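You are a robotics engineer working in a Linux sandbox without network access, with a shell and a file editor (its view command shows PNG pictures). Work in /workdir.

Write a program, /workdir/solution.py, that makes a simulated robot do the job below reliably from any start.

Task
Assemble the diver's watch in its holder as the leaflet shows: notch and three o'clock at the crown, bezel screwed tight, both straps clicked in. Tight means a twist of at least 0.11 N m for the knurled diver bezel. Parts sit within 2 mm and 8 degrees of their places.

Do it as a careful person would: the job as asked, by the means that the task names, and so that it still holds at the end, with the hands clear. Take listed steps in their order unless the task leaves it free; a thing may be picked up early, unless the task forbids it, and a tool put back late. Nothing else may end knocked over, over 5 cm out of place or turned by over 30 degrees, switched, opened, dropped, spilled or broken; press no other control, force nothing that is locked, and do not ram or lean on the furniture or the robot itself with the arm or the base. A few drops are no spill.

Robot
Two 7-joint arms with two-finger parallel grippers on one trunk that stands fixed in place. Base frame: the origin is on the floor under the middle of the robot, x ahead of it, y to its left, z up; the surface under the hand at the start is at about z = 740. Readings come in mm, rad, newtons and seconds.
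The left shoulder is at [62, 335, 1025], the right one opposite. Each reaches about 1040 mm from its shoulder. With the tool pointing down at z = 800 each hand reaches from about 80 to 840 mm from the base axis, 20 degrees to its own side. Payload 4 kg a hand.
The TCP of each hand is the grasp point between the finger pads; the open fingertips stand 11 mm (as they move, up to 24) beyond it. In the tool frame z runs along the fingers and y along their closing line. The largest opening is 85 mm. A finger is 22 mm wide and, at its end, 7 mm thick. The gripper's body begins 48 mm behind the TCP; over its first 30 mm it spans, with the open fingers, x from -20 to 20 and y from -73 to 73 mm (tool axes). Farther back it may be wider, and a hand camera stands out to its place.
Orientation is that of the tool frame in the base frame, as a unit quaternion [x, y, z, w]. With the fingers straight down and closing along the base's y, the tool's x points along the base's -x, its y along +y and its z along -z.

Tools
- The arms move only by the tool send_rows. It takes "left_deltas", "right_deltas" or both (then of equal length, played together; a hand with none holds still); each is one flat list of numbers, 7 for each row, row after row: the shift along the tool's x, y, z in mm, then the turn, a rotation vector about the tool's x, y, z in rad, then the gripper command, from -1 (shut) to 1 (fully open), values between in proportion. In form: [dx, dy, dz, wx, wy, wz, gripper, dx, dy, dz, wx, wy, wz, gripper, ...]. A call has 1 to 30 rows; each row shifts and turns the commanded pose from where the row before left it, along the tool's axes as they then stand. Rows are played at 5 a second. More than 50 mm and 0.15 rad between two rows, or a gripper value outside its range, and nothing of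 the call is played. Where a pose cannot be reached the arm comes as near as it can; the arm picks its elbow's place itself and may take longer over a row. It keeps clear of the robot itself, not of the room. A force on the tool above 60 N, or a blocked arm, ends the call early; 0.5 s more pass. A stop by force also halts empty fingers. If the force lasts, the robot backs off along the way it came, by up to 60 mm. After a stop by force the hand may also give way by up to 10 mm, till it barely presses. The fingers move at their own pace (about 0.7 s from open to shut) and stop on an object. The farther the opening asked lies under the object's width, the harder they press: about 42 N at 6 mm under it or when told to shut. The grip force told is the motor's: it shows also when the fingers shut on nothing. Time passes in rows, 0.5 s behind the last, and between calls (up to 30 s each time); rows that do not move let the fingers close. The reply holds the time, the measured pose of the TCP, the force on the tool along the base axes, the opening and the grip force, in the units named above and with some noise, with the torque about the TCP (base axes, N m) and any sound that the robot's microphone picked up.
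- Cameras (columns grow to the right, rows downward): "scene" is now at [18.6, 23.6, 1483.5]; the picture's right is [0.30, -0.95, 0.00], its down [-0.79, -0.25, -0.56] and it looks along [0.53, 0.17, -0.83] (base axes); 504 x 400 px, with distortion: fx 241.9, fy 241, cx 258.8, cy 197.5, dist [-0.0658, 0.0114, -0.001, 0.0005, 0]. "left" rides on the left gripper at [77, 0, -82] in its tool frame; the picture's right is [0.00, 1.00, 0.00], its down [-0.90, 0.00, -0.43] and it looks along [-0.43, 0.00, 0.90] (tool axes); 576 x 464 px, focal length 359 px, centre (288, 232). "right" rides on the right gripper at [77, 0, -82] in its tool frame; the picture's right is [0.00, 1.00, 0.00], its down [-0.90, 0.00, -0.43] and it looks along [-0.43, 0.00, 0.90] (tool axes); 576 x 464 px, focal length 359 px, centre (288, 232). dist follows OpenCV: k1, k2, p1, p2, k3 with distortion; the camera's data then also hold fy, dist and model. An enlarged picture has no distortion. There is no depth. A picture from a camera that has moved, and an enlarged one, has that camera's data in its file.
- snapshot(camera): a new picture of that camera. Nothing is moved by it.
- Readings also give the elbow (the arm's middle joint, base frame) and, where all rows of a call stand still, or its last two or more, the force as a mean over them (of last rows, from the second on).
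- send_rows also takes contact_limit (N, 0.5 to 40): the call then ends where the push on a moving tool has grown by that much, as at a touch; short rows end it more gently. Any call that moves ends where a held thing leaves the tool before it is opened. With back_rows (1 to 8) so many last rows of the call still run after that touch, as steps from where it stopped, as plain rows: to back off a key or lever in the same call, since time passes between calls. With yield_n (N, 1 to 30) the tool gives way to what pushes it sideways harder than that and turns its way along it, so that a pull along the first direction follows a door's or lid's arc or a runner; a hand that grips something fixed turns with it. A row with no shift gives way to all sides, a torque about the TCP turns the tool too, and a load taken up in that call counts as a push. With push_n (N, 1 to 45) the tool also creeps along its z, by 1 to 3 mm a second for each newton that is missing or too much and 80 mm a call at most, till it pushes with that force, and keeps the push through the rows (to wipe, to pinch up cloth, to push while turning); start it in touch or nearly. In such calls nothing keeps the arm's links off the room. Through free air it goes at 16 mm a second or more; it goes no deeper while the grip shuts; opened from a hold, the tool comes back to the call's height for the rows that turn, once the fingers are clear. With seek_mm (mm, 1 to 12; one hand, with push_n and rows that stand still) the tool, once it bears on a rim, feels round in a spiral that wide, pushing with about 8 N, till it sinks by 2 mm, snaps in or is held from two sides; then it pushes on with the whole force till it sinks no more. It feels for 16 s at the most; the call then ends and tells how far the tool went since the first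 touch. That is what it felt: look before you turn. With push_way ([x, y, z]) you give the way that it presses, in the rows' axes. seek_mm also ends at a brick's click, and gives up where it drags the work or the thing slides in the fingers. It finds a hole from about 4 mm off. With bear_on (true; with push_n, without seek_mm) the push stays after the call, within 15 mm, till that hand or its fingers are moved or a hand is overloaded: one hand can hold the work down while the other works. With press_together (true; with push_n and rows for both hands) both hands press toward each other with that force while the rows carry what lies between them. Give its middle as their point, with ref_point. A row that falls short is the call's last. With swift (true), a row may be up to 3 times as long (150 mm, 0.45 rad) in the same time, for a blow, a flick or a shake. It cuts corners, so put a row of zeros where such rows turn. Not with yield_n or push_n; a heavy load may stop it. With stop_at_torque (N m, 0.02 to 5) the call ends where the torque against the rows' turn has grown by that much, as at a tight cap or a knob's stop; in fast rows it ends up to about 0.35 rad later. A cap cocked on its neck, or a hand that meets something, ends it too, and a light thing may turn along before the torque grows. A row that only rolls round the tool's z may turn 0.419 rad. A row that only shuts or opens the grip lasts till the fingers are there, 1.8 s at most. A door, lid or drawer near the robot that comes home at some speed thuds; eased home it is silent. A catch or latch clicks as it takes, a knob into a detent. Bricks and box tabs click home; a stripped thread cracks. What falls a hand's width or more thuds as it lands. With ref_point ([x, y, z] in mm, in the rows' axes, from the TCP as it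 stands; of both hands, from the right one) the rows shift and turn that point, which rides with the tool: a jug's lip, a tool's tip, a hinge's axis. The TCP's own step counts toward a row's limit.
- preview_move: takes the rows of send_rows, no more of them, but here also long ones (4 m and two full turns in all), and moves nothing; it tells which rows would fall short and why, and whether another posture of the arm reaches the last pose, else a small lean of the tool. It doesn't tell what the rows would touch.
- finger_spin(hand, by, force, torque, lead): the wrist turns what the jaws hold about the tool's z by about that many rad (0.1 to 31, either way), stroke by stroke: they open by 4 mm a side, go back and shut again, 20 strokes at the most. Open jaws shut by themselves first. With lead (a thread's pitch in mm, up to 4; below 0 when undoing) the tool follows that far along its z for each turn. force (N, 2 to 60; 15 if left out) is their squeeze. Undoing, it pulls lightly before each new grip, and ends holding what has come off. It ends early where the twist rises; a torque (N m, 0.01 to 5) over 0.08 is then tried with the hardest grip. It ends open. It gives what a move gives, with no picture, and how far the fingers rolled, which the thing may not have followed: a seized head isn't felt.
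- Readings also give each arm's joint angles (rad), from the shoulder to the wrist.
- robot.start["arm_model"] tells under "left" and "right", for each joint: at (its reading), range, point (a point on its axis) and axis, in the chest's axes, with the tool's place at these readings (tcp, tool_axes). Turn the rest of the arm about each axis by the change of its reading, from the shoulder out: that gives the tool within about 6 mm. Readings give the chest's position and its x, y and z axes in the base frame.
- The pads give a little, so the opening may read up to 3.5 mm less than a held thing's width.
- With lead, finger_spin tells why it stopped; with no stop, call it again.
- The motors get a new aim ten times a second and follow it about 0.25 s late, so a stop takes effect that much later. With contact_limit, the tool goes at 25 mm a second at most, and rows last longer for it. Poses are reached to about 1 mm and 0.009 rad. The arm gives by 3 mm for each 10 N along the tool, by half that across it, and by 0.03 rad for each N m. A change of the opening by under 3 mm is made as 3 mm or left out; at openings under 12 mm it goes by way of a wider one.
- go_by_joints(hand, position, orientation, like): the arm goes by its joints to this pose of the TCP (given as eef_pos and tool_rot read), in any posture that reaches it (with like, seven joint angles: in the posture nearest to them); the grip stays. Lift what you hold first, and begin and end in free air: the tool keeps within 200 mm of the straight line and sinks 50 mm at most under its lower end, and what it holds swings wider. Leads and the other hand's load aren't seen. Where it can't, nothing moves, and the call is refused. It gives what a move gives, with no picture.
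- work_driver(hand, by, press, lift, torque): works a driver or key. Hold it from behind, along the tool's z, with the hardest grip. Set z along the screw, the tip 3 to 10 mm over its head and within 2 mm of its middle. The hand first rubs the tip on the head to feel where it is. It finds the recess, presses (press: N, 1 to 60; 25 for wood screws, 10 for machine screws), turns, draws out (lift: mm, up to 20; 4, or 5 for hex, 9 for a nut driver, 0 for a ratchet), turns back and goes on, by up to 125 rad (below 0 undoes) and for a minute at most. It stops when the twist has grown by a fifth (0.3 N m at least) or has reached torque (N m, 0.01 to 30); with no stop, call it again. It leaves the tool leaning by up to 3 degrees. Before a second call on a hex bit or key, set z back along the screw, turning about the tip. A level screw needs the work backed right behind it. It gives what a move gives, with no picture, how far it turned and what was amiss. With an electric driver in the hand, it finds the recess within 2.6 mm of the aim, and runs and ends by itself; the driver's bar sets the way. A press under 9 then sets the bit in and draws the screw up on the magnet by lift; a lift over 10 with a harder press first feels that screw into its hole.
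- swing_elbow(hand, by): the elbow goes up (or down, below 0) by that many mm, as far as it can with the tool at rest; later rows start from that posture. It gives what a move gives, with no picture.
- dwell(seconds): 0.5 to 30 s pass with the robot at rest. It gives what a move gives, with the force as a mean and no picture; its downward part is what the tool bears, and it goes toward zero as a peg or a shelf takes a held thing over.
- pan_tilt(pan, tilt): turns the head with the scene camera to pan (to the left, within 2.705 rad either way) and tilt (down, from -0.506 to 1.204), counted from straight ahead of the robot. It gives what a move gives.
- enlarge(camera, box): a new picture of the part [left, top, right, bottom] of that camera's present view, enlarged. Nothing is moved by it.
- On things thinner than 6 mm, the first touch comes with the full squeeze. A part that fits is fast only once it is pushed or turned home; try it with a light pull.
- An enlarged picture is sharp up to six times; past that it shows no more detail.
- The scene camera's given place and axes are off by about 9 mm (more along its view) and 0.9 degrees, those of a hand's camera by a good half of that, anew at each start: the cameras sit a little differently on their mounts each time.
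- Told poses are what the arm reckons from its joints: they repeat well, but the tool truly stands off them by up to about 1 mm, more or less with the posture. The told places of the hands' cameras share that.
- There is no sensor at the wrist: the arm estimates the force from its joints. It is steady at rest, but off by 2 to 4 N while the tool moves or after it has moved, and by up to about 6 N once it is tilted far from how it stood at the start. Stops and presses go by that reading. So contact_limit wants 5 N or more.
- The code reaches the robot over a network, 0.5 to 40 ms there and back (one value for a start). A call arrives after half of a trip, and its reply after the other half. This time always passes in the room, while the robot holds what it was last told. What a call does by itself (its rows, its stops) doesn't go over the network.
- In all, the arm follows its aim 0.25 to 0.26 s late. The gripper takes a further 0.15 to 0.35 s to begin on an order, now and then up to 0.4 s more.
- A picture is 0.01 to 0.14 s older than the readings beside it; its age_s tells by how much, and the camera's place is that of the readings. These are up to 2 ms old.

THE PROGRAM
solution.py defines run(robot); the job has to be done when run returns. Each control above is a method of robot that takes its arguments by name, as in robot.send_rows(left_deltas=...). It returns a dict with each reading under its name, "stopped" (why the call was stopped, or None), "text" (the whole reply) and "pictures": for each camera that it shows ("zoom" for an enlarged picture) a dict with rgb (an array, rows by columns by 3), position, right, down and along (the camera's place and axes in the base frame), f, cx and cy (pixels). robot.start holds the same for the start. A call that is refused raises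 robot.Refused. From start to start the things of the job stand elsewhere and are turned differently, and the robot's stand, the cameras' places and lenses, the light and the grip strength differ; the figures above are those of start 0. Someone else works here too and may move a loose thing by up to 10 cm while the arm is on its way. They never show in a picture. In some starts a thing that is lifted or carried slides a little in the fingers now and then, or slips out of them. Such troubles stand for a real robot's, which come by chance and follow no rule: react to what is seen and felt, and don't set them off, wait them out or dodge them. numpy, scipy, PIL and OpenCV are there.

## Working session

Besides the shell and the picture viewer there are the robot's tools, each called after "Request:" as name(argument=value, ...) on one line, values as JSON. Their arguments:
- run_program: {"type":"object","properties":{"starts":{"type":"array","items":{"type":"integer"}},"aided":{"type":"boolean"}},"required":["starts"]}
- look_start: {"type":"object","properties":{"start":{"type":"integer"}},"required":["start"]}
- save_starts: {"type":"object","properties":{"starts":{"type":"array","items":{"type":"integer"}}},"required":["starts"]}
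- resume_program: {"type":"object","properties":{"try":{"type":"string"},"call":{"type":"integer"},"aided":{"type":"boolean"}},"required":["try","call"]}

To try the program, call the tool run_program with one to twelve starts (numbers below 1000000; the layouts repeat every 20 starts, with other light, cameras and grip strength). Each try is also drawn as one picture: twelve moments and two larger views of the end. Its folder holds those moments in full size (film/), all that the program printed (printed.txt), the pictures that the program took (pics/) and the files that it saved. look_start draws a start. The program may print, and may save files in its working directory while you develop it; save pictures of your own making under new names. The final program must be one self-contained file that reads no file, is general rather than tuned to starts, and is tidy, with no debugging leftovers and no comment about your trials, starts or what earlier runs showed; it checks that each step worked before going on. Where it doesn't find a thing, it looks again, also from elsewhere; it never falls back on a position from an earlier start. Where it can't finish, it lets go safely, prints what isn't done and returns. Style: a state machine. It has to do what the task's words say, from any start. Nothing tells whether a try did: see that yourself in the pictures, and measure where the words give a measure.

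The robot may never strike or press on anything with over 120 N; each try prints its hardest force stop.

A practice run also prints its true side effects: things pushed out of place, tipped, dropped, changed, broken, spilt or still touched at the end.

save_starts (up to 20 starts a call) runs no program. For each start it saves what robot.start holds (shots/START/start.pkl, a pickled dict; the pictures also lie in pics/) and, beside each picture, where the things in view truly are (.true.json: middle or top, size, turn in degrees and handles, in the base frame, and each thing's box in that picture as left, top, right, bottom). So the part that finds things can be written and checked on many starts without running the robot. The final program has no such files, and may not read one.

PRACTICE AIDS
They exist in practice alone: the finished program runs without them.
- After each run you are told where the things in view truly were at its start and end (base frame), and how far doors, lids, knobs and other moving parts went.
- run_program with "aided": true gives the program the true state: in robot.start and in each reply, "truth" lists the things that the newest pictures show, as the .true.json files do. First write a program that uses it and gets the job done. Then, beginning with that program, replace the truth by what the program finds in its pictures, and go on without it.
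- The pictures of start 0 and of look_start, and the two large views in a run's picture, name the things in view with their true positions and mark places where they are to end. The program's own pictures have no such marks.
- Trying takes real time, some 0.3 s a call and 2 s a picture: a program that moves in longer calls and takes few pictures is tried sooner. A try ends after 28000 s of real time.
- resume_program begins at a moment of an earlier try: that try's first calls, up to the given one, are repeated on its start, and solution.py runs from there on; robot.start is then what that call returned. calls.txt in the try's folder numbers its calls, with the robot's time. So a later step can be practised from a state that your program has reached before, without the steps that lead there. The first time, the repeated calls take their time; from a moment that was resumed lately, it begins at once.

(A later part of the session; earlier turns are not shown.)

View /tmp/s282.png

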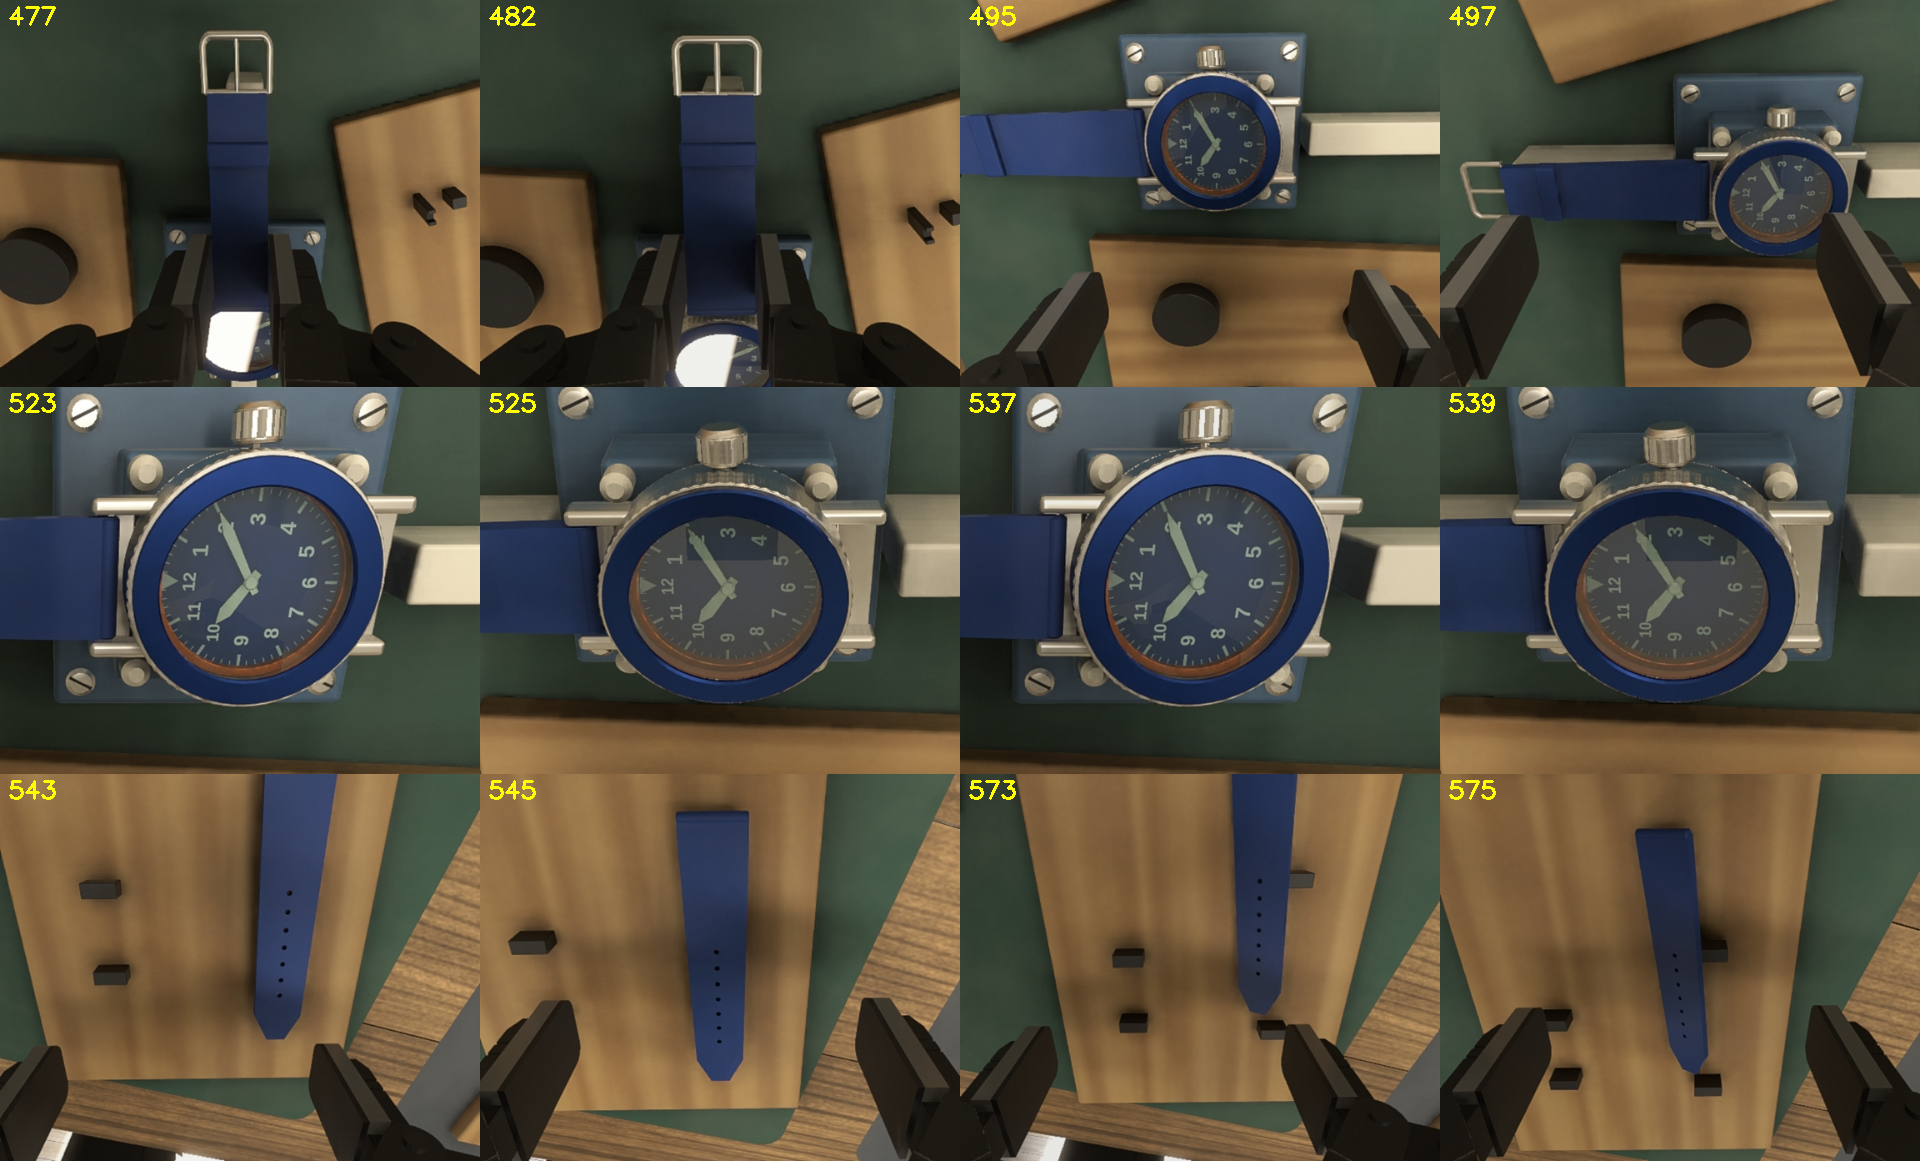

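```bash
cd /workdir; nproc; ls -t dev | head -40; cat src/c_vision.py
```

```text
2
f.py
resn.py
story.sh
last.py
ch.py
vw.py
j.py
cen.py
pre.py
tw.py
kin.py
clk.sh
t.py
e.py
res.py
lg.sh
ov.py
fk.py
build.sh
e16.py
lib1.py
e15.py
e14.py
e13.py
e12.py
e11.py
e10.py
e9.py
e8.py
e7.py
e6.py
e5.py
e4.py
e3.py
e2.py
e1.py
p3.py
p2.py
plane.py
meas1.py
# ---------------------------------------------------------------- vision

SIGHT_STEPS = np.r_[0.25, 0.6, 1, 1.5, 2, 3, 4, 5, 6.5, 8:20:2, 20:72:4]
SURVEY_SPAN = 370
LEAST_TINT = 0.25


def ramp(values, low, high):
    return np.clip((values - low) / (high - low), 0, 1)


def shrunk(image, size):
    return cv2.resize(image, (size, size), interpolation=cv2.INTER_AREA)


def structure(image, blur):
    """The squared colour gradient at each pixel: xx, xy and yy."""
    image = cv2.GaussianBlur(image, (0, 0), blur)
    gx, gy = (cv2.Sobel(image, cv2.CV_32F, dx, 1 - dx, scale=0.125) for dx in (1, 0))
    return np.dstack([(gx * gx).sum(2), (gx * gy).sum(2), (gy * gy).sum(2)])


def colours(image):
    """How much of each colour there is at each pixel."""
    r, g, b = cv2.split(image)
    brightest, dimmest = image.max(2), image.min(2)
    return {"blue": ramp((b - np.maximum(r, g)) / (b + 10), 0.1, 0.28),
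            "orange": ramp((r - g) / (r + 10), 0.28, 0.4),
            "pale": ramp(dimmest / (brightest + 1), 0.55, 0.75) * ramp(dimmest, 70, 120)}


class Camera:
    """Where the camera sits on the hand, and the gain that brings its colours to a standard light."""

    def __init__(self, mount):
        self.mount = mount
        self.gain = np.ones(3, np.float32)


class View:
    """A picture, with the pose and the opening of the hand that took it."""

    def __init__(self, camera, picture, tool, width):
        self.camera, self.tool, self.width = camera, tool, width
        self.raw, self.f = picture["rgb"], picture["f"]
        self.centre = np.array([picture["cx"], picture["cy"]]) - 0.5

    @property
    def rgb(self):
        return self.raw * self.camera.gain

    @cached_property
    def structure(self):
        return structure(self.rgb, 1.1)

    @cached_property
    def colours(self):
        return colours(self.rgb)

    @property
    def eye(self):
        return self.tool * self.camera.mount

    def project(self, points, eye=None):
        q = (eye or self.eye).local(points)
        return self.centre + self.f * q[..., :2] / q[..., 2:]

    def shows(self, points, blockers):
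        """Which points are in the picture, hidden by neither the fingers nor a (thing, pose)."""
        pixels = self.project(points)
        shown = ((pixels > 2) & (pixels < np.array(self.raw.shape[1::-1]) - 3)).all(1)
        return shown & in_sight(points, self.eye.p, [(fingers(self.width), self.tool)]
                                + [(thing.solids, pose) for thing, pose in blockers if not thing.clear])

    def at(self, image, points):
        """An image's values where those of the points show that the fingers do not hide."""
        columns, rows = np.rint(self.project(points[self.shows(points, [])])).astype(int).T
        return image[rows, columns]

    def edges(self, thing, pose, gap, others=()):
        points, tangents = outline(thing.solids + thing.key, pose, self.eye.p, gap)
        shown = self.shows(points, [(thing, pose), *others])
        shown &= in_sight(points, self.eye.p, [(thing.solids, pose)]) if thing.clear else True
        return points[shown], tangents[shown]


def outline(solids, pose, eye, gap):
    points, tangents = zip(*(solid.edges(pose.local(eye), gap) for solid in solids))
    return pose(np.vstack(points)), np.vstack(tangents) @ pose.R.T


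def in_sight(points, eye, bodies):
    rays = points[:, None] + unit(eye - points)[:, None] * SIGHT_STEPS[:, None]
    free = np.ones(len(points), bool)
    for solids, pose in bodies:
        local = pose.local(rays)
        for solid in solids:
            free &= ~solid.contains(local).any(1)
    return free


class Plan:
    """Views from one place, redrawn on a level plane as maps of edges and colours."""

    def __init__(self, views, middle, span, pixel):
        self.eye, self.middle, self.pixel = views[0].eye.p, np.array(middle, float), pixel
        self.size = int(2 * span / pixel)
        corner = self.middle - np.array([1, 1, 0]) * (self.size - 1) * pixel / 2
        image = np.zeros((self.size, self.size, 3), np.float32)
        seen = np.zeros((self.size, self.size), np.uint8)
        square = np.float32([[0, 0], [1, 0], [1, 1], [0, 1]]) * 20 + self.size / 2
        for view in views:
            pixels = view.project(corner + np.c_[square * pixel, np.zeros(4)])
            warp = cv2.getPerspectiveTransform(np.float32(pixels), square)
            shrink = np.linalg.norm(pixels[1] - pixels[0]) / 20
            smooth = cv2.GaussianBlur(view.rgb, (0, 0), 0.4 * shrink)
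            inside = cv2.warpPerspective(np.ones(smooth.shape[:2], np.uint8), warp, seen.shape, flags=cv2.INTER_NEAREST)
            drawn = cv2.warpPerspective(smooth, warp, seen.shape, borderMode=cv2.BORDER_REPLICATE)
            image[inside > 0] = drawn[inside > 0]
            seen |= inside
        seen = cv2.erode(seen, np.ones((5, 5), np.uint8))
        xx, xy, yy = cv2.split(structure(image, 0.7))
        image = cv2.GaussianBlur(image, (0, 0), 0.7)
        self.image, self.seen = image, seen > 0
        self.maps = {"edge": np.dstack([xx - yy, 2 * xy]) * (seen / (xx + yy + 30))[..., None], **colours(image)}

    def match(self, thing, attitudes, cell, view=None):
        """For each attitude, a thing's score at each cell. With a view, it is drawn as that view sees it."""
        cells = round(self.size * self.pixel / cell)
        cell = self.size * self.pixel / cells
        maps = {name: cv2.GaussianBlur(shrunk(self.maps[name], cells), (0, 0), 0.6)
                for name in ["edge"] + [tint[0] for tint in thing.tints]}
        tints = [(colour, [faces(solids, max(0.8, cell * 0.7)) for solids in areas]) for colour, *areas in thing.tints]

        def spots(points):
            return (on_level(self.eye, points, self.middle[2]) if view else points)[:, :2] - self.middle[:2]

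        def correlate(name, points, weights):
            xy = spots(points) / cell
            half = int(np.abs(xy).max()) + 2
            kernel = splat(xy + half, weights, 2 * half + 1)
            padded = cv2.copyMakeBorder(maps[name], half, half, half, half, cv2.BORDER_CONSTANT)
            return cv2.matchTemplate(padded, kernel, cv2.TM_CCORR)

        for attitude in attitudes:
            pose = Pose(self.middle, attitude) * Pose(-UP * thing.top)
            if view:
                points, tangents = view.edges(thing, pose, cell)
            else:
                points, tangents = outline(thing.solids, pose, self.middle + UP * 1e4, cell)
                upper = points[:, 2] > self.middle[2] - 6
                points, tangents = points[upper], tangents[upper]
            if len(points) < 10:
                yield np.zeros((cells, cells))
                continue
            along = spots(points + tangents) - spots(points)
            angle = 2 * np.arctan2(along[:, 1], along[:, 0])
            score = np.maximum(correlate("edge", points, -np.c_[np.cos(angle), np.sin(angle)] / len(points)), 0)
            for colour, areas in tints:
                areas = [pose(area)[view.shows(pose(area), [])] if view else pose(area) for area in areas]
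                weights = [np.full((len(area), 1), sign / (len(area) + 1)) for area, sign in zip(areas, (1, -1))]
                share = ramp(correlate(colour, np.vstack(areas), np.vstack(weights)), -0.1, 1) if len(areas[0]) else 0.5
                score *= share
            yield score

    def cells(self, scores):
        """The places of a map's cells."""
        along = ((np.arange(len(scores)) + 0.5) / len(scores) - 0.5) * self.size * self.pixel
        return self.middle + np.dstack([*np.meshgrid(along, along), np.zeros_like(scores)])


def splat(xy, weights, size):
    """Spread weights at fractional positions over a square image."""
    image = np.zeros((size, size, weights.shape[1]), np.float32)
    low = np.floor(xy).astype(int)
    for step in ((0, 0), (0, 1), (1, 0), (1, 1)):
        share = (1 - np.abs(xy - low - step)).prod(1, keepdims=True)
        np.add.at(image, (low[:, 1] + step[1], low[:, 0] + step[0]), weights * share)
    return image


ACROSS = np.arange(-3.0, 3.01, 0.08)


def edge_profiles(view, pose, points, tangents):
    """Edges found across each model edge: how sure, at what offset, and how the offset goes with the pose."""
    pixels = view.project(points)
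    normals = unit((view.project(points + 0.1 * tangents) - pixels)[:, ::-1] * [1, -1])
    scale = view.f / view.eye.local(points)[:, 2]
    spots = np.float32(pixels[:, None] + (normals * scale[:, None])[:, None] * ACROSS[:, None])
    xx, xy, yy = cv2.split(cv2.remap(view.structure, spots, None, cv2.INTER_LINEAR))
    nx, ny = normals[:, :1], normals[:, 1:]
    energy = np.maximum(xx * nx * nx + 2 * xy * nx * ny + yy * ny * ny, 0)
    strength = gaussian_filter1d(np.sqrt(energy), 0.8, axis=1)
    before, after = np.roll(strength, 1, 1), np.roll(strength, -1, 1)
    peaks = (strength > before) & (strength >= after)
    peaks[:, [0, -1]] = False
    sure = peaks * (energy / (xx + yy + 1e-3)) ** 4 * energy / (energy + 16)
    offsets = ACROSS + 0.04 * peaks * (after - before) / np.maximum(2 * strength - before - after, 1e-6)
    local = pose.local(points)
    slopes = np.stack([((view.project(pose.changed(step)(local)) - pixels) * normals).sum(1) / scale / 0.01
                       for step in np.eye(6) * 0.01], axis=1)
    return sure, offsets, slopes


def fit(views, thing, pose, doubt, others=(), about=None):
    """Lay a thing's edges on those in the views. Returns its pose and the share of edges that were met.

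    doubt says how far the given pose may be shifted and turned, in its own frame or in that of about.
    """
    doubt, start, moved, met = np.array(doubt, float), about or pose, np.zeros(6), 0.0
    frame, within = start, start.inverse() * pose
    for tries, stray in ((3000, 0.8), (300, 0.25), (1, 0.1)):
        found = [(view, *view.edges(thing, frame * within, 0.7, others)) for view in views]
        found = [edge_profiles(view, frame, points, tangents) for view, points, tangents in found if len(points)]
        if sum(len(sure) for sure, _, _ in found) < 12:
            return pose, 0.0
        sure, offsets, slopes = (np.vstack(each) for each in zip(*found))
        slopes = slopes * doubt
        spread = np.linalg.cholesky(np.linalg.inv(np.eye(6) + slopes.T @ slopes / len(slopes) / stray ** 2))
        guesses = np.random.default_rng(0).normal(size=(tries, 6)) @ spread.T
        guesses[0] = 0
        soft = np.minimum(gaussian_filter1d(sure, 4, axis=1, mode="constant") * 10, 1)
        index = np.clip(np.rint((guesses @ slopes.T - ACROSS[0]) / 0.08).astype(int), 0, len(ACROSS) - 1)
        best = np.argsort(-soft[np.arange(len(sure)), index].sum(1))[:min(tries - 1, 10)]
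        results = [settle(sure, offsets, slopes, guess, moved) for guess in guesses[[0, *best]]]
        met, step = max(results, key=lambda result: result[0] - 0.002 * ((result[1] + moved) ** 2).sum())
        moved = moved + step
        frame = start.changed(moved * doubt)
    return frame * within, met


def settle(sure, offsets, slopes, step, moved):
    """Draw a guess towards the nearest edges, looking ever more narrowly."""
    for width in (0.4, 0.3, 0.3, 0.2, 0.2, 0.15, 0.15, 0.15):
        pull = sure * np.exp(-0.5 * ((offsets - (slopes @ step)[:, None]) / width) ** 2)
        total = pull.sum(1) + 1e-9
        weight = np.minimum(total, 1) / (3 * width) ** 2
        aim = (pull * offsets).sum(1) / total
        step = np.linalg.solve(slopes.T * weight @ slopes + np.eye(6), slopes.T @ (weight * aim) - moved)
    return pull.max(1).mean(), step


def fit_level(views, thing, pose, others):
    """Fit a thing that lies flat at a known height."""
    pose, met = fit(views, thing, pose.level(), thing.doubt(1, 1e-3, 1e-3, 2.5), others)
    return pose.level(), met


def find_near(views, thing, seat, way, others):
    """Fit a thing at its seat, unless it fits clearly better on its way there."""
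    pose, met = fit(views, thing, seat, thing.doubt(0.6, 0.4, 1, 3), others)
    off, off_met = max((fit(views, thing, seat * Pose(np.multiply(way, by)), thing.doubt(1.5, 2, 6, 4), others)
                        for by in (1, 5, 9)), key=lambda result: result[1])
    return (off, off_met) if off_met > 1.25 * met else (pose, met)


def search(view, thing, top, span, attitudes, lookalikes=()):
    """For each attitude, where the middle of a thing's top matches best within span mm of a point, and the score."""
    plan = Plan([view], top, span + thing.reach + 8, 0.3)
    for scores in plan.match(thing, attitudes, max(0.45, thing.reach / 70), view):
        cells = plan.cells(scores)
        scores[np.linalg.norm(cells - top, axis=2) > span] = 0
        for point in lookalikes:
            scores[np.linalg.norm(cells - on_level(plan.eye, point, top[2]), axis=2) < min(thing.like.covers)] = 0
        yield cells.reshape(-1, 3)[scores.argmax()], scores.max()


def on_level(eye, points, z):
    """Where the lines of sight to points meet a height."""
    return eye + (points - eye) * (z - eye[2]) / (points[..., 2:] - eye[2])


def balance(view, holder):
    """Set the camera's gain so that the holder's pale rails show as a light grey."""
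    view.camera.gain = np.float32(190 / np.median(view.at(view.raw, holder(faces(RAILS, 2))), axis=0))


def tint(views, thing, pose):
    """How much of its colour shows where a thing should be: edges alone can be those of other things."""
    shares = [view.at(view.colours[colour], pose(faces(area, 1)))
              for colour, area, _ in thing.tints[:1] for view in views]
    return np.concatenate([[0], *shares]).mean()


def crossing(eyes, points):
    """Where the lines of sight from eyes to points meet, and by how much they miss."""
    across = [np.eye(3) - np.outer(d, d) for d in unit(np.array(points) - eyes)]
    point = np.linalg.solve(sum(across), sum(a @ eye for a, eye in zip(across, eyes)))
    return point, sum(np.linalg.norm(a @ (point - eye)) for a, eye in zip(across, eyes))


def locate(views, thing, guess, span, heights, leans, others):
    """Search the views at each height and lean, then fit the thing where the best lines of sight meet."""
    yaws = guess.yaw + (np.zeros(1) if thing.round or thing.key else np.arange(-15, 16, 3))
    tubes = [solid for solid in thing.solids if isinstance(solid, Tube)]
    body = replace(thing, solids=tubes, key=[], round=True) if thing.key else thing
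    attitudes = [turn(z=yaw) @ turn(*lean) for yaw in yaws for lean in leans]
    slide = sum(each.covers[1] - each.covers[0] for each in (thing, thing.like) if each)    # a strap along a strap
    lookalikes = [pose([0, y, other.top]) for other, pose in others if other is thing.like
                  for y in np.linspace(-slide, slide, 1 + slide // 6)]
    eyes, starts = [view.eye.p for view in views], []
    for z in heights:
        searches = [search(view, body, [*guess.p[:2], z + thing.top], span, attitudes, lookalikes) for view in views]
        for attitude, *found in zip(attitudes, *searches):
            tops, scores = zip(*found)
            top, miss = crossing(eyes, tops)
            if min(scores) > 0.3 * thing.plain and miss < 3 and abs(top[2] - thing.top - z) < 8:
                starts.append((-sum(scores), len(starts), Pose(top, attitude) * Pose(-UP * thing.top)))
    doubt = body.doubt(1, 1.5, 3 if len(leans) == 1 else 6, 3)
    fits = [fit(views, body, pose, doubt, others) for _, _, pose in sorted(starts)[:min(len(leans), 10)]]
    pose, met = max(fits, key=lambda result: result[1] * (1 + tint(views, body, result[0])), default=(guess, 0.0))
    if thing.key and met:
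        pose, share = turned_to_key(views, thing, pose)
        return fit(views, thing, pose, thing.doubt(0.5, 0.5, 2, 3), others) if share > 0.15 else (pose, 0.0)
    return pose, met


def turned_to_key(views, thing, pose):
    """A round thing's pose, turned so that its key lies on the one in the views, and the share of it that does."""
    yaws, scores = np.arange(-180, 180, 1.0), 0
    turns = Rotation.from_euler("z", yaws[:, None], degrees=True).as_matrix()
    for mark in thing.key + thing.blank:
        weight = 1 if mark in thing.key else -0.5
        points, tangents = (np.einsum("yij,nj->yni", turns, vectors).reshape(-1, 3) for vectors in mark.edges(UP, 0.6))
        for view in views:
            sure, offsets, _ = edge_profiles(view, pose, pose(points), tangents @ pose.R.T)
            scores += weight * (sure * np.exp(-0.5 * (offsets / 0.25) ** 2)).max(1).reshape(len(yaws), -1).sum(1)
    count = len(views) * len(outline(thing.key, pose, views[0].eye.p, 0.6)[0])
    return pose.changed([0, 0, 0, 0, 0, yaws[np.argmax(scores)]]), scores.max() / count


def hole_is_ahead(view, case):
    """Seen from its +x side, a case shows the crown's hole either in its near outer wall or its far inner one."""
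    along, z = np.meshgrid(np.arange(-8, 8.01, 0.1), np.arange(3.3, 5.6, 0.1))
    marked = []
    for radius, half in ((23.4, 2.6), (-19.45, 1.6)):
        wall = np.dstack([radius * np.cos(along / radius), radius * np.sin(along / radius), z])
        patch = cv2.remap(view.rgb, np.float32(view.project(case(wall))), None, cv2.INTER_LINEAR)
        rough = np.abs(gaussian_filter1d(patch, 2.5, axis=1, order=2)).mean((0, 2)) + 0.03
        marked.append(rough[np.abs(along[0]) < half].mean() / rough[np.abs(along[0]) > half + 1].mean())
    return marked[1] < max(marked[0], 2)      # the outer wall may be hidden


def is_smooth(views, strap):
    """Whether the short strap shows its underside, on which no keeper stands out."""
    x, y = np.meshgrid(np.arange(-7, 7.01, 0.2), np.arange(-35, 22.01, 0.1))
    face = strap(np.dstack([x, y, np.full_like(x, SHORT_STRAP.top)]))
    patches = [cv2.remap(view.rgb, np.float32(view.project(face)), None, cv2.INTER_LINEAR)
               for view in views if view.shows(face[::57, ::35].reshape(-1, 3), []).all()]
    lines = [np.abs(gaussian_filter1d(np.log(patch.mean((1, 2)) + 10), 3, order=2)).max() for patch in patches]
    return max(lines, default=1) < 0.004


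def changes(before, after, middle, expected):
    """A map of where wide views from one outlook differ, bar at each expected (thing, pose), and where they do most."""
    for old, new in zip(before, after):       # each picture has its own exposure
        new.raw = new.raw * np.float32(np.median((old.raw + 1.0) / (new.raw + 1.0), axis=(0, 1)))
    old, new = (Plan(views, middle, SURVEY_SPAN, 0.8) for views in (before, after))
    was, now, near = np.log(old.image + 15), np.log(new.image + 15), np.ones((3, 3))
    changed = ramp(np.maximum(now - cv2.dilate(was, near), cv2.erode(was, near) - now).max(2), 0.06, 0.2)
    corner, counts = new.cells(changed)[0, 0], np.uint8(old.seen & new.seen)
    bodies = [(thing.solids + thing.loose, pose, 0.4 * min(thing.covers)) for thing, pose in expected]
    for solids, pose, shadow in bodies + [([finger], after[0].tool, 10) for finger in fingers(after[0].width)]:
        points = outline(solids, pose, new.eye, 2)[0]
        spots = on_level(new.eye, points[points[:, 2] < new.eye[2] - 20], middle[2]) - corner
        hull = cv2.convexHull(np.int32(spots[:, :2] / new.pixel + 0.5))
        cv2.polylines(cv2.fillConvexPoly(counts, hull, 0), [hull], True, 0, int(2 * shadow / new.pixel))
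    changed *= cv2.erode(counts, np.ones((7, 7)))
    blots = cv2.GaussianBlur(changed, (0, 0), 5)
    return changed, new.cells(blots).reshape(-1, 3)[blots.argmax()] if blots.max() > 0.15 else None


def survey(views, things, middle, taken, bounds=(-np.inf, np.inf), changed=None):
    """Likely places of each thing in wide views, best first. taken lists (thing, pose) that are known."""
    plan, taken, places = Plan(views, middle, SURVEY_SPAN, 0.45), list(taken), {}
    for thing in things:
        count = 1 if thing.round else 48 if thing.reach < 20 else 90
        scores, yaws, all_yaws = np.float32(-1), 0, np.arange(count) * 360 / count
        matches = plan.match(thing, [turn(z=yaw) for yaw in all_yaws], max(0.8, thing.reach / 28))
        for yaw, score in zip(all_yaws, matches):
            scores, yaws = np.maximum(scores, score), np.where(score > scores, yaw, yaws)
        cells = plan.cells(scores)
        for other, pose in taken:
            away = np.abs(pose.level().local(cells)[..., :2])
            scores[np.linalg.norm(away, axis=2) < other.reach if other.round else (away < other.covers).all(2)] = 0
        if changed is not None:               # a thing that has fallen may not look like itself
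            fresh = shrunk(changed, len(scores))
            fresh = cv2.GaussianBlur(fresh, (0, 0), 0.35 * thing.reach * len(scores) / SURVEY_SPAN)
            scores += 1.5 * thing.plain * fresh / max(fresh.max(), 0.04)
        scores[((cells[..., :2] < bounds[0]) | (cells[..., :2] > bounds[1])).any(2)] = 0
        places[thing] = []
        while len(places[thing]) < 3 and scores.max() > 0.5 * thing.plain:
            best = np.unravel_index(scores.argmax(), scores.shape)
            pose = Pose(cells[best] - UP * thing.top, turn(z=yaws[best]))
            if not places[thing] and scores.max() > thing.plain:
                taken.append((thing, pose))
            places[thing].append(pose)
            scores[np.linalg.norm(cells - cells[best], axis=2) < 1.4 * thing.reach] = 0
    return places


def board_under(places, board, z):
    """The pose of a board that brings the most stands under their parts, or None."""
    pairs = [(complex(*at), complex(*pose.p[:2])) for thing, (at, _) in board.items() for pose in places[thing][:1]]
    best, most = None, 1
    for (a, p), (b, q) in itertools.combinations(pairs, 2):
        spin = np.exp(1j * np.angle((q - p) / (b - a)))
        origin = (p + q - spin * (a + b)) / 2
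        agree = sum(math.exp(-abs(origin + spin * at - seen) / 8) for at, seen in pairs)
        if agree > most:
            best, most = Pose([origin.real, origin.imag, z], turn(z=np.angle(spin, deg=True))), agree
    return best


def calibrate(camera, told, holder, sightings):
    """The camera's mount and the holder's pose that explain best where the holder showed in each view.

    Level views cannot tell the holder's height from the camera's, so the holder keeps its height.
    """
    marks = np.array([(*at, 5) for at in PINS] + [(*at, -16) for at in SCREWS])
    doubt = np.array([6, 6, 6, 0.6, 0.6, 0.6, 30, 30, 0, 0, 0, 10])

    def misses(x):
        mount, points = told.changed((x * doubt)[:6]), holder.changed((x * doubt)[6:])(marks)
        return np.concatenate([(view.project(points, view.tool * mount) - view.project(seen(marks), eye)).ravel()
                               * eye.local(points)[:, 2].repeat(2) / view.f / 0.15
                               for view, eye, seen in sightings] + [x])

    best = least_squares(misses, np.zeros(12), bounds=(-4, 4), loss="soft_l1")
    camera.mount = told.changed((best.x * doubt)[:6])
    return holder.changed((best.x * doubt)[6:]), 0.15 * np.abs(best.fun[:-12]).mean()
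```

```bash
cd /workdir; cat src/b_things.py; sed -n 1,110p src/a_geometry.py
```

```text
# ---------------------------------------------------------------- the things

@dataclass(eq=False)
class Thing:
    name: str
    solids: list
    top: float                                   # height of the face seen from above
    covers: tuple                                # half its extent along x and y
    plain: float                                 # score above which a match is taken seriously
    tints: list                                  # (colour, where it is, where it is not)
    key: list = field(default_factory=list)      # edges that tell how a round body is turned
    blank: list = field(default_factory=list)    # edges that are missing at its key
    loose: list = field(default_factory=list)    # room that it takes up without filling it
    leans: list = field(default_factory=list)    # how it may be rolled and pitched where it has fallen
    sure: float = 0.25                           # share of its edges that a true fit meets at the least
    like: object = None                          # another part that can be mistaken for it
    round: bool = False
    clear: bool = False

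    @property
    def reach(self):
        return max(self.covers)

    @property
    def height(self):
        return max(solid.high for solid in self.solids)

    def doubt(self, across, up, tilt, yaw):
        """Doubts for a fit. A turn that leaves the thing looking the same is not fitted."""
        lying = all(getattr(solid, "lying", False) for solid in self.solids)
        return across, across, up, 0.01 if lying else tilt, tilt, 0.01 if self.round and not self.key else yaw


def flat_ring(inner, outer, z):
    return [Tube(inner, outer, z, z)]


def tipped(tilt, ways):
    return [(tilt * math.cos(way), tilt * math.sin(way)) for way in np.arange(ways) * 2 * np.pi / ways]


ROUND_LEANS = tipped(12, 6) + tipped(24, 12) + tipped(36, 12) + tipped(48, 16) + tipped(58, 18)
STRAP_LEANS = [*itertools.product([0], (-88, -68, -48, -28, 28, 48, 68, 88)), *itertools.product((-8, 8), (-20, 0, 20))]

RAILS = [box(-5.9, 5.9, 36, 98, -24, 1.6), box(-5.9, 5.9, -128, -36, -24, 1.6)]
PINS = corners(19.4, 18.95)
SCREWS = corners(29.5, 29.5)
HOLDER = Thing(
    "holder",
    [box(-22.25, 22.25, -22.25, 22.25, -18.2, -0.2), box(-35.75, 35.75, -35.75, 35.75, -24, -17.8), *RAILS,
     *[Tube(0, radius, low, high, at) for at in PINS for radius, low, high in ((3, 0, 4.8), (1.5, 6.2, 6.2))],
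     *[Tube(0, radius, z, z, at) for at in SCREWS for radius, z in ((3.65, -16.5), (2.65, -15.7))]],
    top=2, covers=(38, 60), plain=0.14, sure=0.25,
    tints=[("pale", [RAILS[0]], [box(13, 19, 42, 97, 2, 2), box(-19, -13, 42, 97, 2, 2), box(-15, 15, 103, 122, 2, 2)]),
           ("pale", [RAILS[1]], [box(13, 19, -122, -42, 2, 2), box(-19, -13, -122, -42, 2, 2)])])

CASE = Thing(
    "case",
    [Tube(19.45, 20.6, 1.8, 10.55), Tube(20.15, 21.2, 6.7, 11.3), Tube(19.8, 23.4, 1.7, 6.7), Tube(0, 21, 0, 1.8),
     *[box(x - 1.27, x + 1.27, y - 6.1, y + 6.1, 1.3, 6.4) for x, y in corners(13.84, 23.1)],
     box(-12.7, 12.7, 21.5, 28.8, 1, 1.85), box(-12.7, 12.7, -28.8, -21.5, 1, 1.85)],
    top=8, covers=(26, 32), plain=0.28, leans=ROUND_LEANS,
    tints=[("pale", flat_ring(0, 22, 8), [box(27, 32, -20, 20, 8, 8), box(-32, -27, -20, 20, 8, 8)])],
    key=[line((x + side, y - 4), (x + side, y + 4), 6.4) for x, y in corners(13.84, 25) for side in (-1.27, 1.27)])

RING = Thing(
    "casing ring", [Tube(15.1, 19, 0, 5.25)],
    top=5.25, covers=(21, 21), plain=0.35, leans=ROUND_LEANS, sure=0.35, round=True,
    tints=[("pale", flat_ring(15.6, 18.5, 5.25), flat_ring(0, 10, 5.25) + flat_ring(22, 25, 5.25))],
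    key=[line((14.8, y), (18.7, y), 5.25) for y in (-3.35, 3.35)],
    blank=[line((x, -2.5), (x, 2.5), 5.25) for x in (15, 18.9)])

MOVEMENT = Thing(
    "movement", [Tube(0, 19, 4.7, 5.5), Tube(0, 14.5, 0, 4.7)],
    top=5.5, covers=(21, 21), plain=0.22, leans=ROUND_LEANS, round=True,
    tints=[("blue", flat_ring(0, 18.5, 5.5), flat_ring(20.5, 23, 5.5))],
    key=[Prism([(0, 13.7), (1.75, 16.85), (-1.75, 16.85)], 5.5, 5.5),
         *[stripe(30 * hour, 14.55, 16.85, 0.62, 5.5) for hour in range(1, 12)]],
    blank=[stripe(0, 15.2, 16.6, 0.62, 5.5)])

CROWN = Thing(
    "crown", [Tube(0, radius, x0, x1, (0, 4.4), lying=True)
              for radius, x0, x1 in ((4.25, 4.6, 9.7), (3.35, 9.2, 10.9), (0.65, -10.4, 5))],
    top=5, covers=(12, 6), plain=0.1, leans=[(0, -13), (0, 15), (0, 30)], sure=0.22, like=CASE,
    tints=[("pale", [box(5, 10.3, -3.5, 3.5, 6, 6)],
            [box(13, 16, -7, 7, 5, 5), box(3, 13, 6.5, 9, 5, 5), box(3, 13, -9, -6.5, 5, 5)]),
           ("pale", [box(-10, 4, -0.3, 0.3, 5, 5)],
            [box(-10, 2.5, 2, 4, 5, 5), box(-10, 2.5, -4, -2, 5, 5), box(-17, -13, -2, 2, 5, 5)])])

DIAL_RING = Thing(
    "dial ring", [Tube(17.1, 18.95, 0, 2)],
    top=2, covers=(21, 21), plain=0.25, leans=ROUND_LEANS, round=True,
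    tints=[("orange", flat_ring(17.3, 18.8, 2), flat_ring(12, 15, 2) + flat_ring(21, 24, 2))])

CRYSTAL = Thing(
    "crystal", [Tube(0, 19.1, 0.25, 2.65), Tube(0, 18.45, 3.3, 3.3)],
    top=3.3, covers=(21, 21), plain=0.45, leans=ROUND_LEANS, like=DIAL_RING, round=True, clear=True, tints=[])

BEZEL = Thing(
    "bezel", [Tube(17.85, 22.75, 6.2, 7.3), Tube(21.5, 23.45, 0, 5.7), Tube(21, 22.6, 5.2, 6.7)],
    top=7.3, covers=(25, 25), plain=0.3, leans=ROUND_LEANS, round=True,
    tints=[("blue", flat_ring(18.3, 22.3, 7.3), flat_ring(0, 16, 7.3) + flat_ring(25, 28, 7.3))])

CLOSED_CASE = replace(CASE, solids=CASE.solids + [Tube(tube.inner, tube.outer, tube.low + 6.9, tube.high + 6.9)
                                                  for tube in BEZEL.solids])

SHORT_STRAP = Thing(
    "short strap", [band(-44, 12.05, 29.5, 10, 0, 3.4), box(-11, 11, 9.9, 16.9, 0, 4.3)],
    top=3.4, covers=(14, 47), plain=0.3, leans=STRAP_LEANS, loose=[box(-12, 12, 29.5, 46, 0, 3.4)],
    tints=[("blue", [band(-43, 11, 29, 9.3, 3.4, 3.4)],
            [box(14, 18, -44, 30, 3.4, 3.4), box(-18, -14, -44, 30, 3.4, 3.4),
             box(-12, 12, -60, -46, 3.4, 3.4), box(-12, 12, 32, 46, 3.4, 3.4)])])

LONG_STRAP = Thing(
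    "long strap", [Prism([(-4, -56.75), (4, -56.75), (10, -44.75), (12, 56.75), (-12, 56.75), (-10, -44.75)], 0, 3.4)],
    top=3.4, covers=(14, 59), plain=0.33, leans=STRAP_LEANS,
    tints=[("blue", [band(-44, 9.3, 56, 11, 3.4, 3.4), band(-56, 3.5, -44, 9.3, 3.4, 3.4)],
            [box(14, 18, -57, 57, 3.4, 3.4), box(-18, -14, -57, 57, 3.4, 3.4),
             box(-12, 12, -66, -59, 3.4, 3.4), box(-12, 12, 59, 66, 3.4, 3.4)])])
SHORT_STRAP.like, LONG_STRAP.like = LONG_STRAP, SHORT_STRAP


def underside(thing, tints, key=()):
    """How a thing looks when it lies upside down."""
    solids = [copy(solid) for solid in thing.solids]
    for solid in solids:
        solid.low, solid.high = thing.height - solid.high, thing.height - solid.low
    return replace(thing, solids=solids, top=thing.height, tints=tints, key=list(key), blank=[])


UNDERSIDES = {
    CASE: underside(CASE, CASE.tints, [Prism(mark.corners, 10, 10) for mark in CASE.key]),
    RING: underside(RING, RING.tints),
    MOVEMENT: underside(MOVEMENT, [("blue", flat_ring(16.5, 18.5, 0.8),
                                    flat_ring(0, 12, 5.5) + flat_ring(22, 24, 0.8))]),
    BEZEL: underside(BEZEL, [("blue", flat_ring(18, 19.3, 1.1), flat_ring(0, 15, 1.1) + flat_ring(25, 28, 7.3))])}

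# The two boards that the parts come on: where on its board each part lies, and the stand under it.
BOARD_HALF = (75, 135)
BOARD = [box(-BOARD_HALF[0], BOARD_HALF[0], -BOARD_HALF[1], BOARD_HALF[1], -19, -10)]
BOARDS = [
    {CASE: ((36, 88), [Tube(0, 17, -10, 0)]),
     RING: ((-38, 50), [Tube(0, 18, -10, 0), Tube(0, 14.5, 0, 2)]),
     MOVEMENT: ((36, -5), [Tube(0, 11, -10, 0)]),
     DIAL_RING: ((-38, -60), [stripe(bearing, -18.2, 18.2, 5, 1) for bearing in (-45, 45)]),
     CRYSTAL: ((36, -95), [Tube(0, 14, -10, 0)])},
    {CROWN: ((-42, 95), [box(-6, -2, -4, 4, -10, 6), box(4, 10, -3, 3, -10, 0)]),
     BEZEL: ((36, 95), [Tube(0, 22, -10, 0), Tube(0, 17, 0, 2)]),
     SHORT_STRAP: ((-36, -42.5), [box(-7, 7, y - 3, y + 3, -10, 0) for y in (-37, 0)]),
     LONG_STRAP: ((36, -45), [box(-7, 7, y - 3, y + 3, -10, 0) for y in (-38, 38)])}]


# A finger, a little oversize: how far back from its end it has what half width and what thickness.
FINGER = [(0, 12, 7.5), *[(back, 12, 14.3) for back in (4.5, 12, 20, 27)], (35, 15, 20), (45, 15, 30), (55, 15, 40)]


def tip_length(width):
    """How far the fingertips stand beyond the TCP at an opening."""
    return 57.15 * math.sqrt(1 - (width / 114.3 - 0.096) ** 2) - 33.1


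def finger_ends(width, room=0.0):
    """Points in the lower part of both fingers, in the tool frame, and on their way to opening by more room."""
    points = []
    for back, half, thick in FINGER:
        x, y = grid(-half - 0.5, half + 0.5, width / 2, (width + room) / 2 + thick + 0.5, 1.5 + back / 20)
        points += [np.c_[x, side * y, np.full_like(x, tip_length(width) - back)] for side in (-1, 1)]
    return np.vstack(points)


def fingers(width):
    """Both fingers in the tool frame, a little oversize: they hide what is behind them."""
    inner, tip = width / 2 - 0.3, tip_length(width) + 1.2
    return [solid for side in (-1, 1) for solid in (
        box(-11.6, 11.6, *sorted((side * inner, side * (inner + 8.5))), -80, tip),
        box(-15, 15, *sorted((side * (inner + 5), side * (inner + 35))), -80, tip - 30))]


"""Assemble the diver's watch in its holder, with the left arm and its hand camera.

Lengths are in mm and angles in degrees. A part's own frame has its origin under
the part, x towards the crown, y towards twelve o'clock and z up.
"""
import itertools
import math
from collections import Counter
from copy import copy
from dataclasses import dataclass, field, replace
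from enum import Enum, auto
from functools import cached_property

import cv2
import numpy as np
from scipy.ndimage import gaussian_filter1d
from scipy.optimize import least_squares
from scipy.spatial.distance import cdist
from scipy.spatial.transform import Rotation

UP = np.array([0.0, 0.0, 1.0])
TABLE_Z = 740.0


# ---------------------------------------------------------------- geometry

def turn(x=0.0, y=0.0, z=0.0):
    return Rotation.from_rotvec([x, y, z], degrees=True).as_matrix()


def wrap(angle, period=360.0):
    return (angle + period / 2) % period - period / 2


def bearing_of(vector):
    return math.degrees(math.atan2(vector[1], vector[0]))


def unit(vectors):
    return vectors / (np.linalg.norm(vectors, axis=-1, keepdims=True) + 1e-12)


class Pose:
    """A position p and axes R. Calling it carries points out of its frame."""

    def __init__(self, p=(0, 0, 0), R=np.eye(3)):
        self.p = np.array(p, float)
        self.R = R

    def __call__(self, points):
        return np.asarray(points, float) @ self.R.T + self.p

    def __mul__(self, other):
        return Pose(self(other.p), self.R @ other.R)

    def inverse(self):
        return Pose(-self.p @ self.R, self.R.T)

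    def local(self, points):
        return (np.asarray(points, float) - self.p) @ self.R

    def changed(self, by):
        """Shifted along and turned about its own axes by six numbers."""
        return self * Pose(by[:3], turn(*by[3:]))

    def shifted(self, by):
        return Pose(self.p + by, self.R)

    def facing(self, yaw):
        return self.changed([0, 0, 0, 0, 0, yaw - self.yaw])

    def level(self):
        """Flat and right way up, with its y axis pointing the same way."""
        return Pose(self.p, turn(z=self.yaw + 180 * self.upturned))

    def flipped(self, height):
        return self * Pose(UP * height, turn(y=180))

    @property
    def yaw(self):
        return bearing_of(self.R[:, 0])

    @property
    def tilt(self):
        return math.degrees(math.acos(min(1.0, abs(self.R[2, 2]))))

    @property
    def upturned(self):
        return self.R[2, 2] < 0


class Tube:
    """A ring or disc that stands along z, or lies along x."""

    def __init__(self, inner, outer, low, high, at=(0, 0), lying=False):
        self.inner, self.outer, self.low, self.high = inner, outer, low, high
        self.frame = Pose((0, *at), turn(y=90)) if lying else Pose((*at, 0))
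        self.lying = lying

    def contains(self, points):
        q = self.frame.local(points)
        r = np.hypot(q[..., 0], q[..., 1])
        return ((r < self.outer - 0.03) & (r > self.inner + 0.03 if self.inner else True)
                & (q[..., 2] > self.low + 0.03) & (q[..., 2] < self.high - 0.03))

    def edges(self, eye, gap):
        points, tangents = [], []
        for r in {self.inner, self.outer} - {0}:
            a = np.linspace(0, 2 * np.pi, max(12, round(2 * np.pi * r / gap)), endpoint=False)
            for z in {self.low, self.high}:
```

Request:
save_starts(starts=[282])

```text
shots/282: start.pkl, pics/000_scene.true.json, pics/000_right.true.json, pics/000_left.true.json
```

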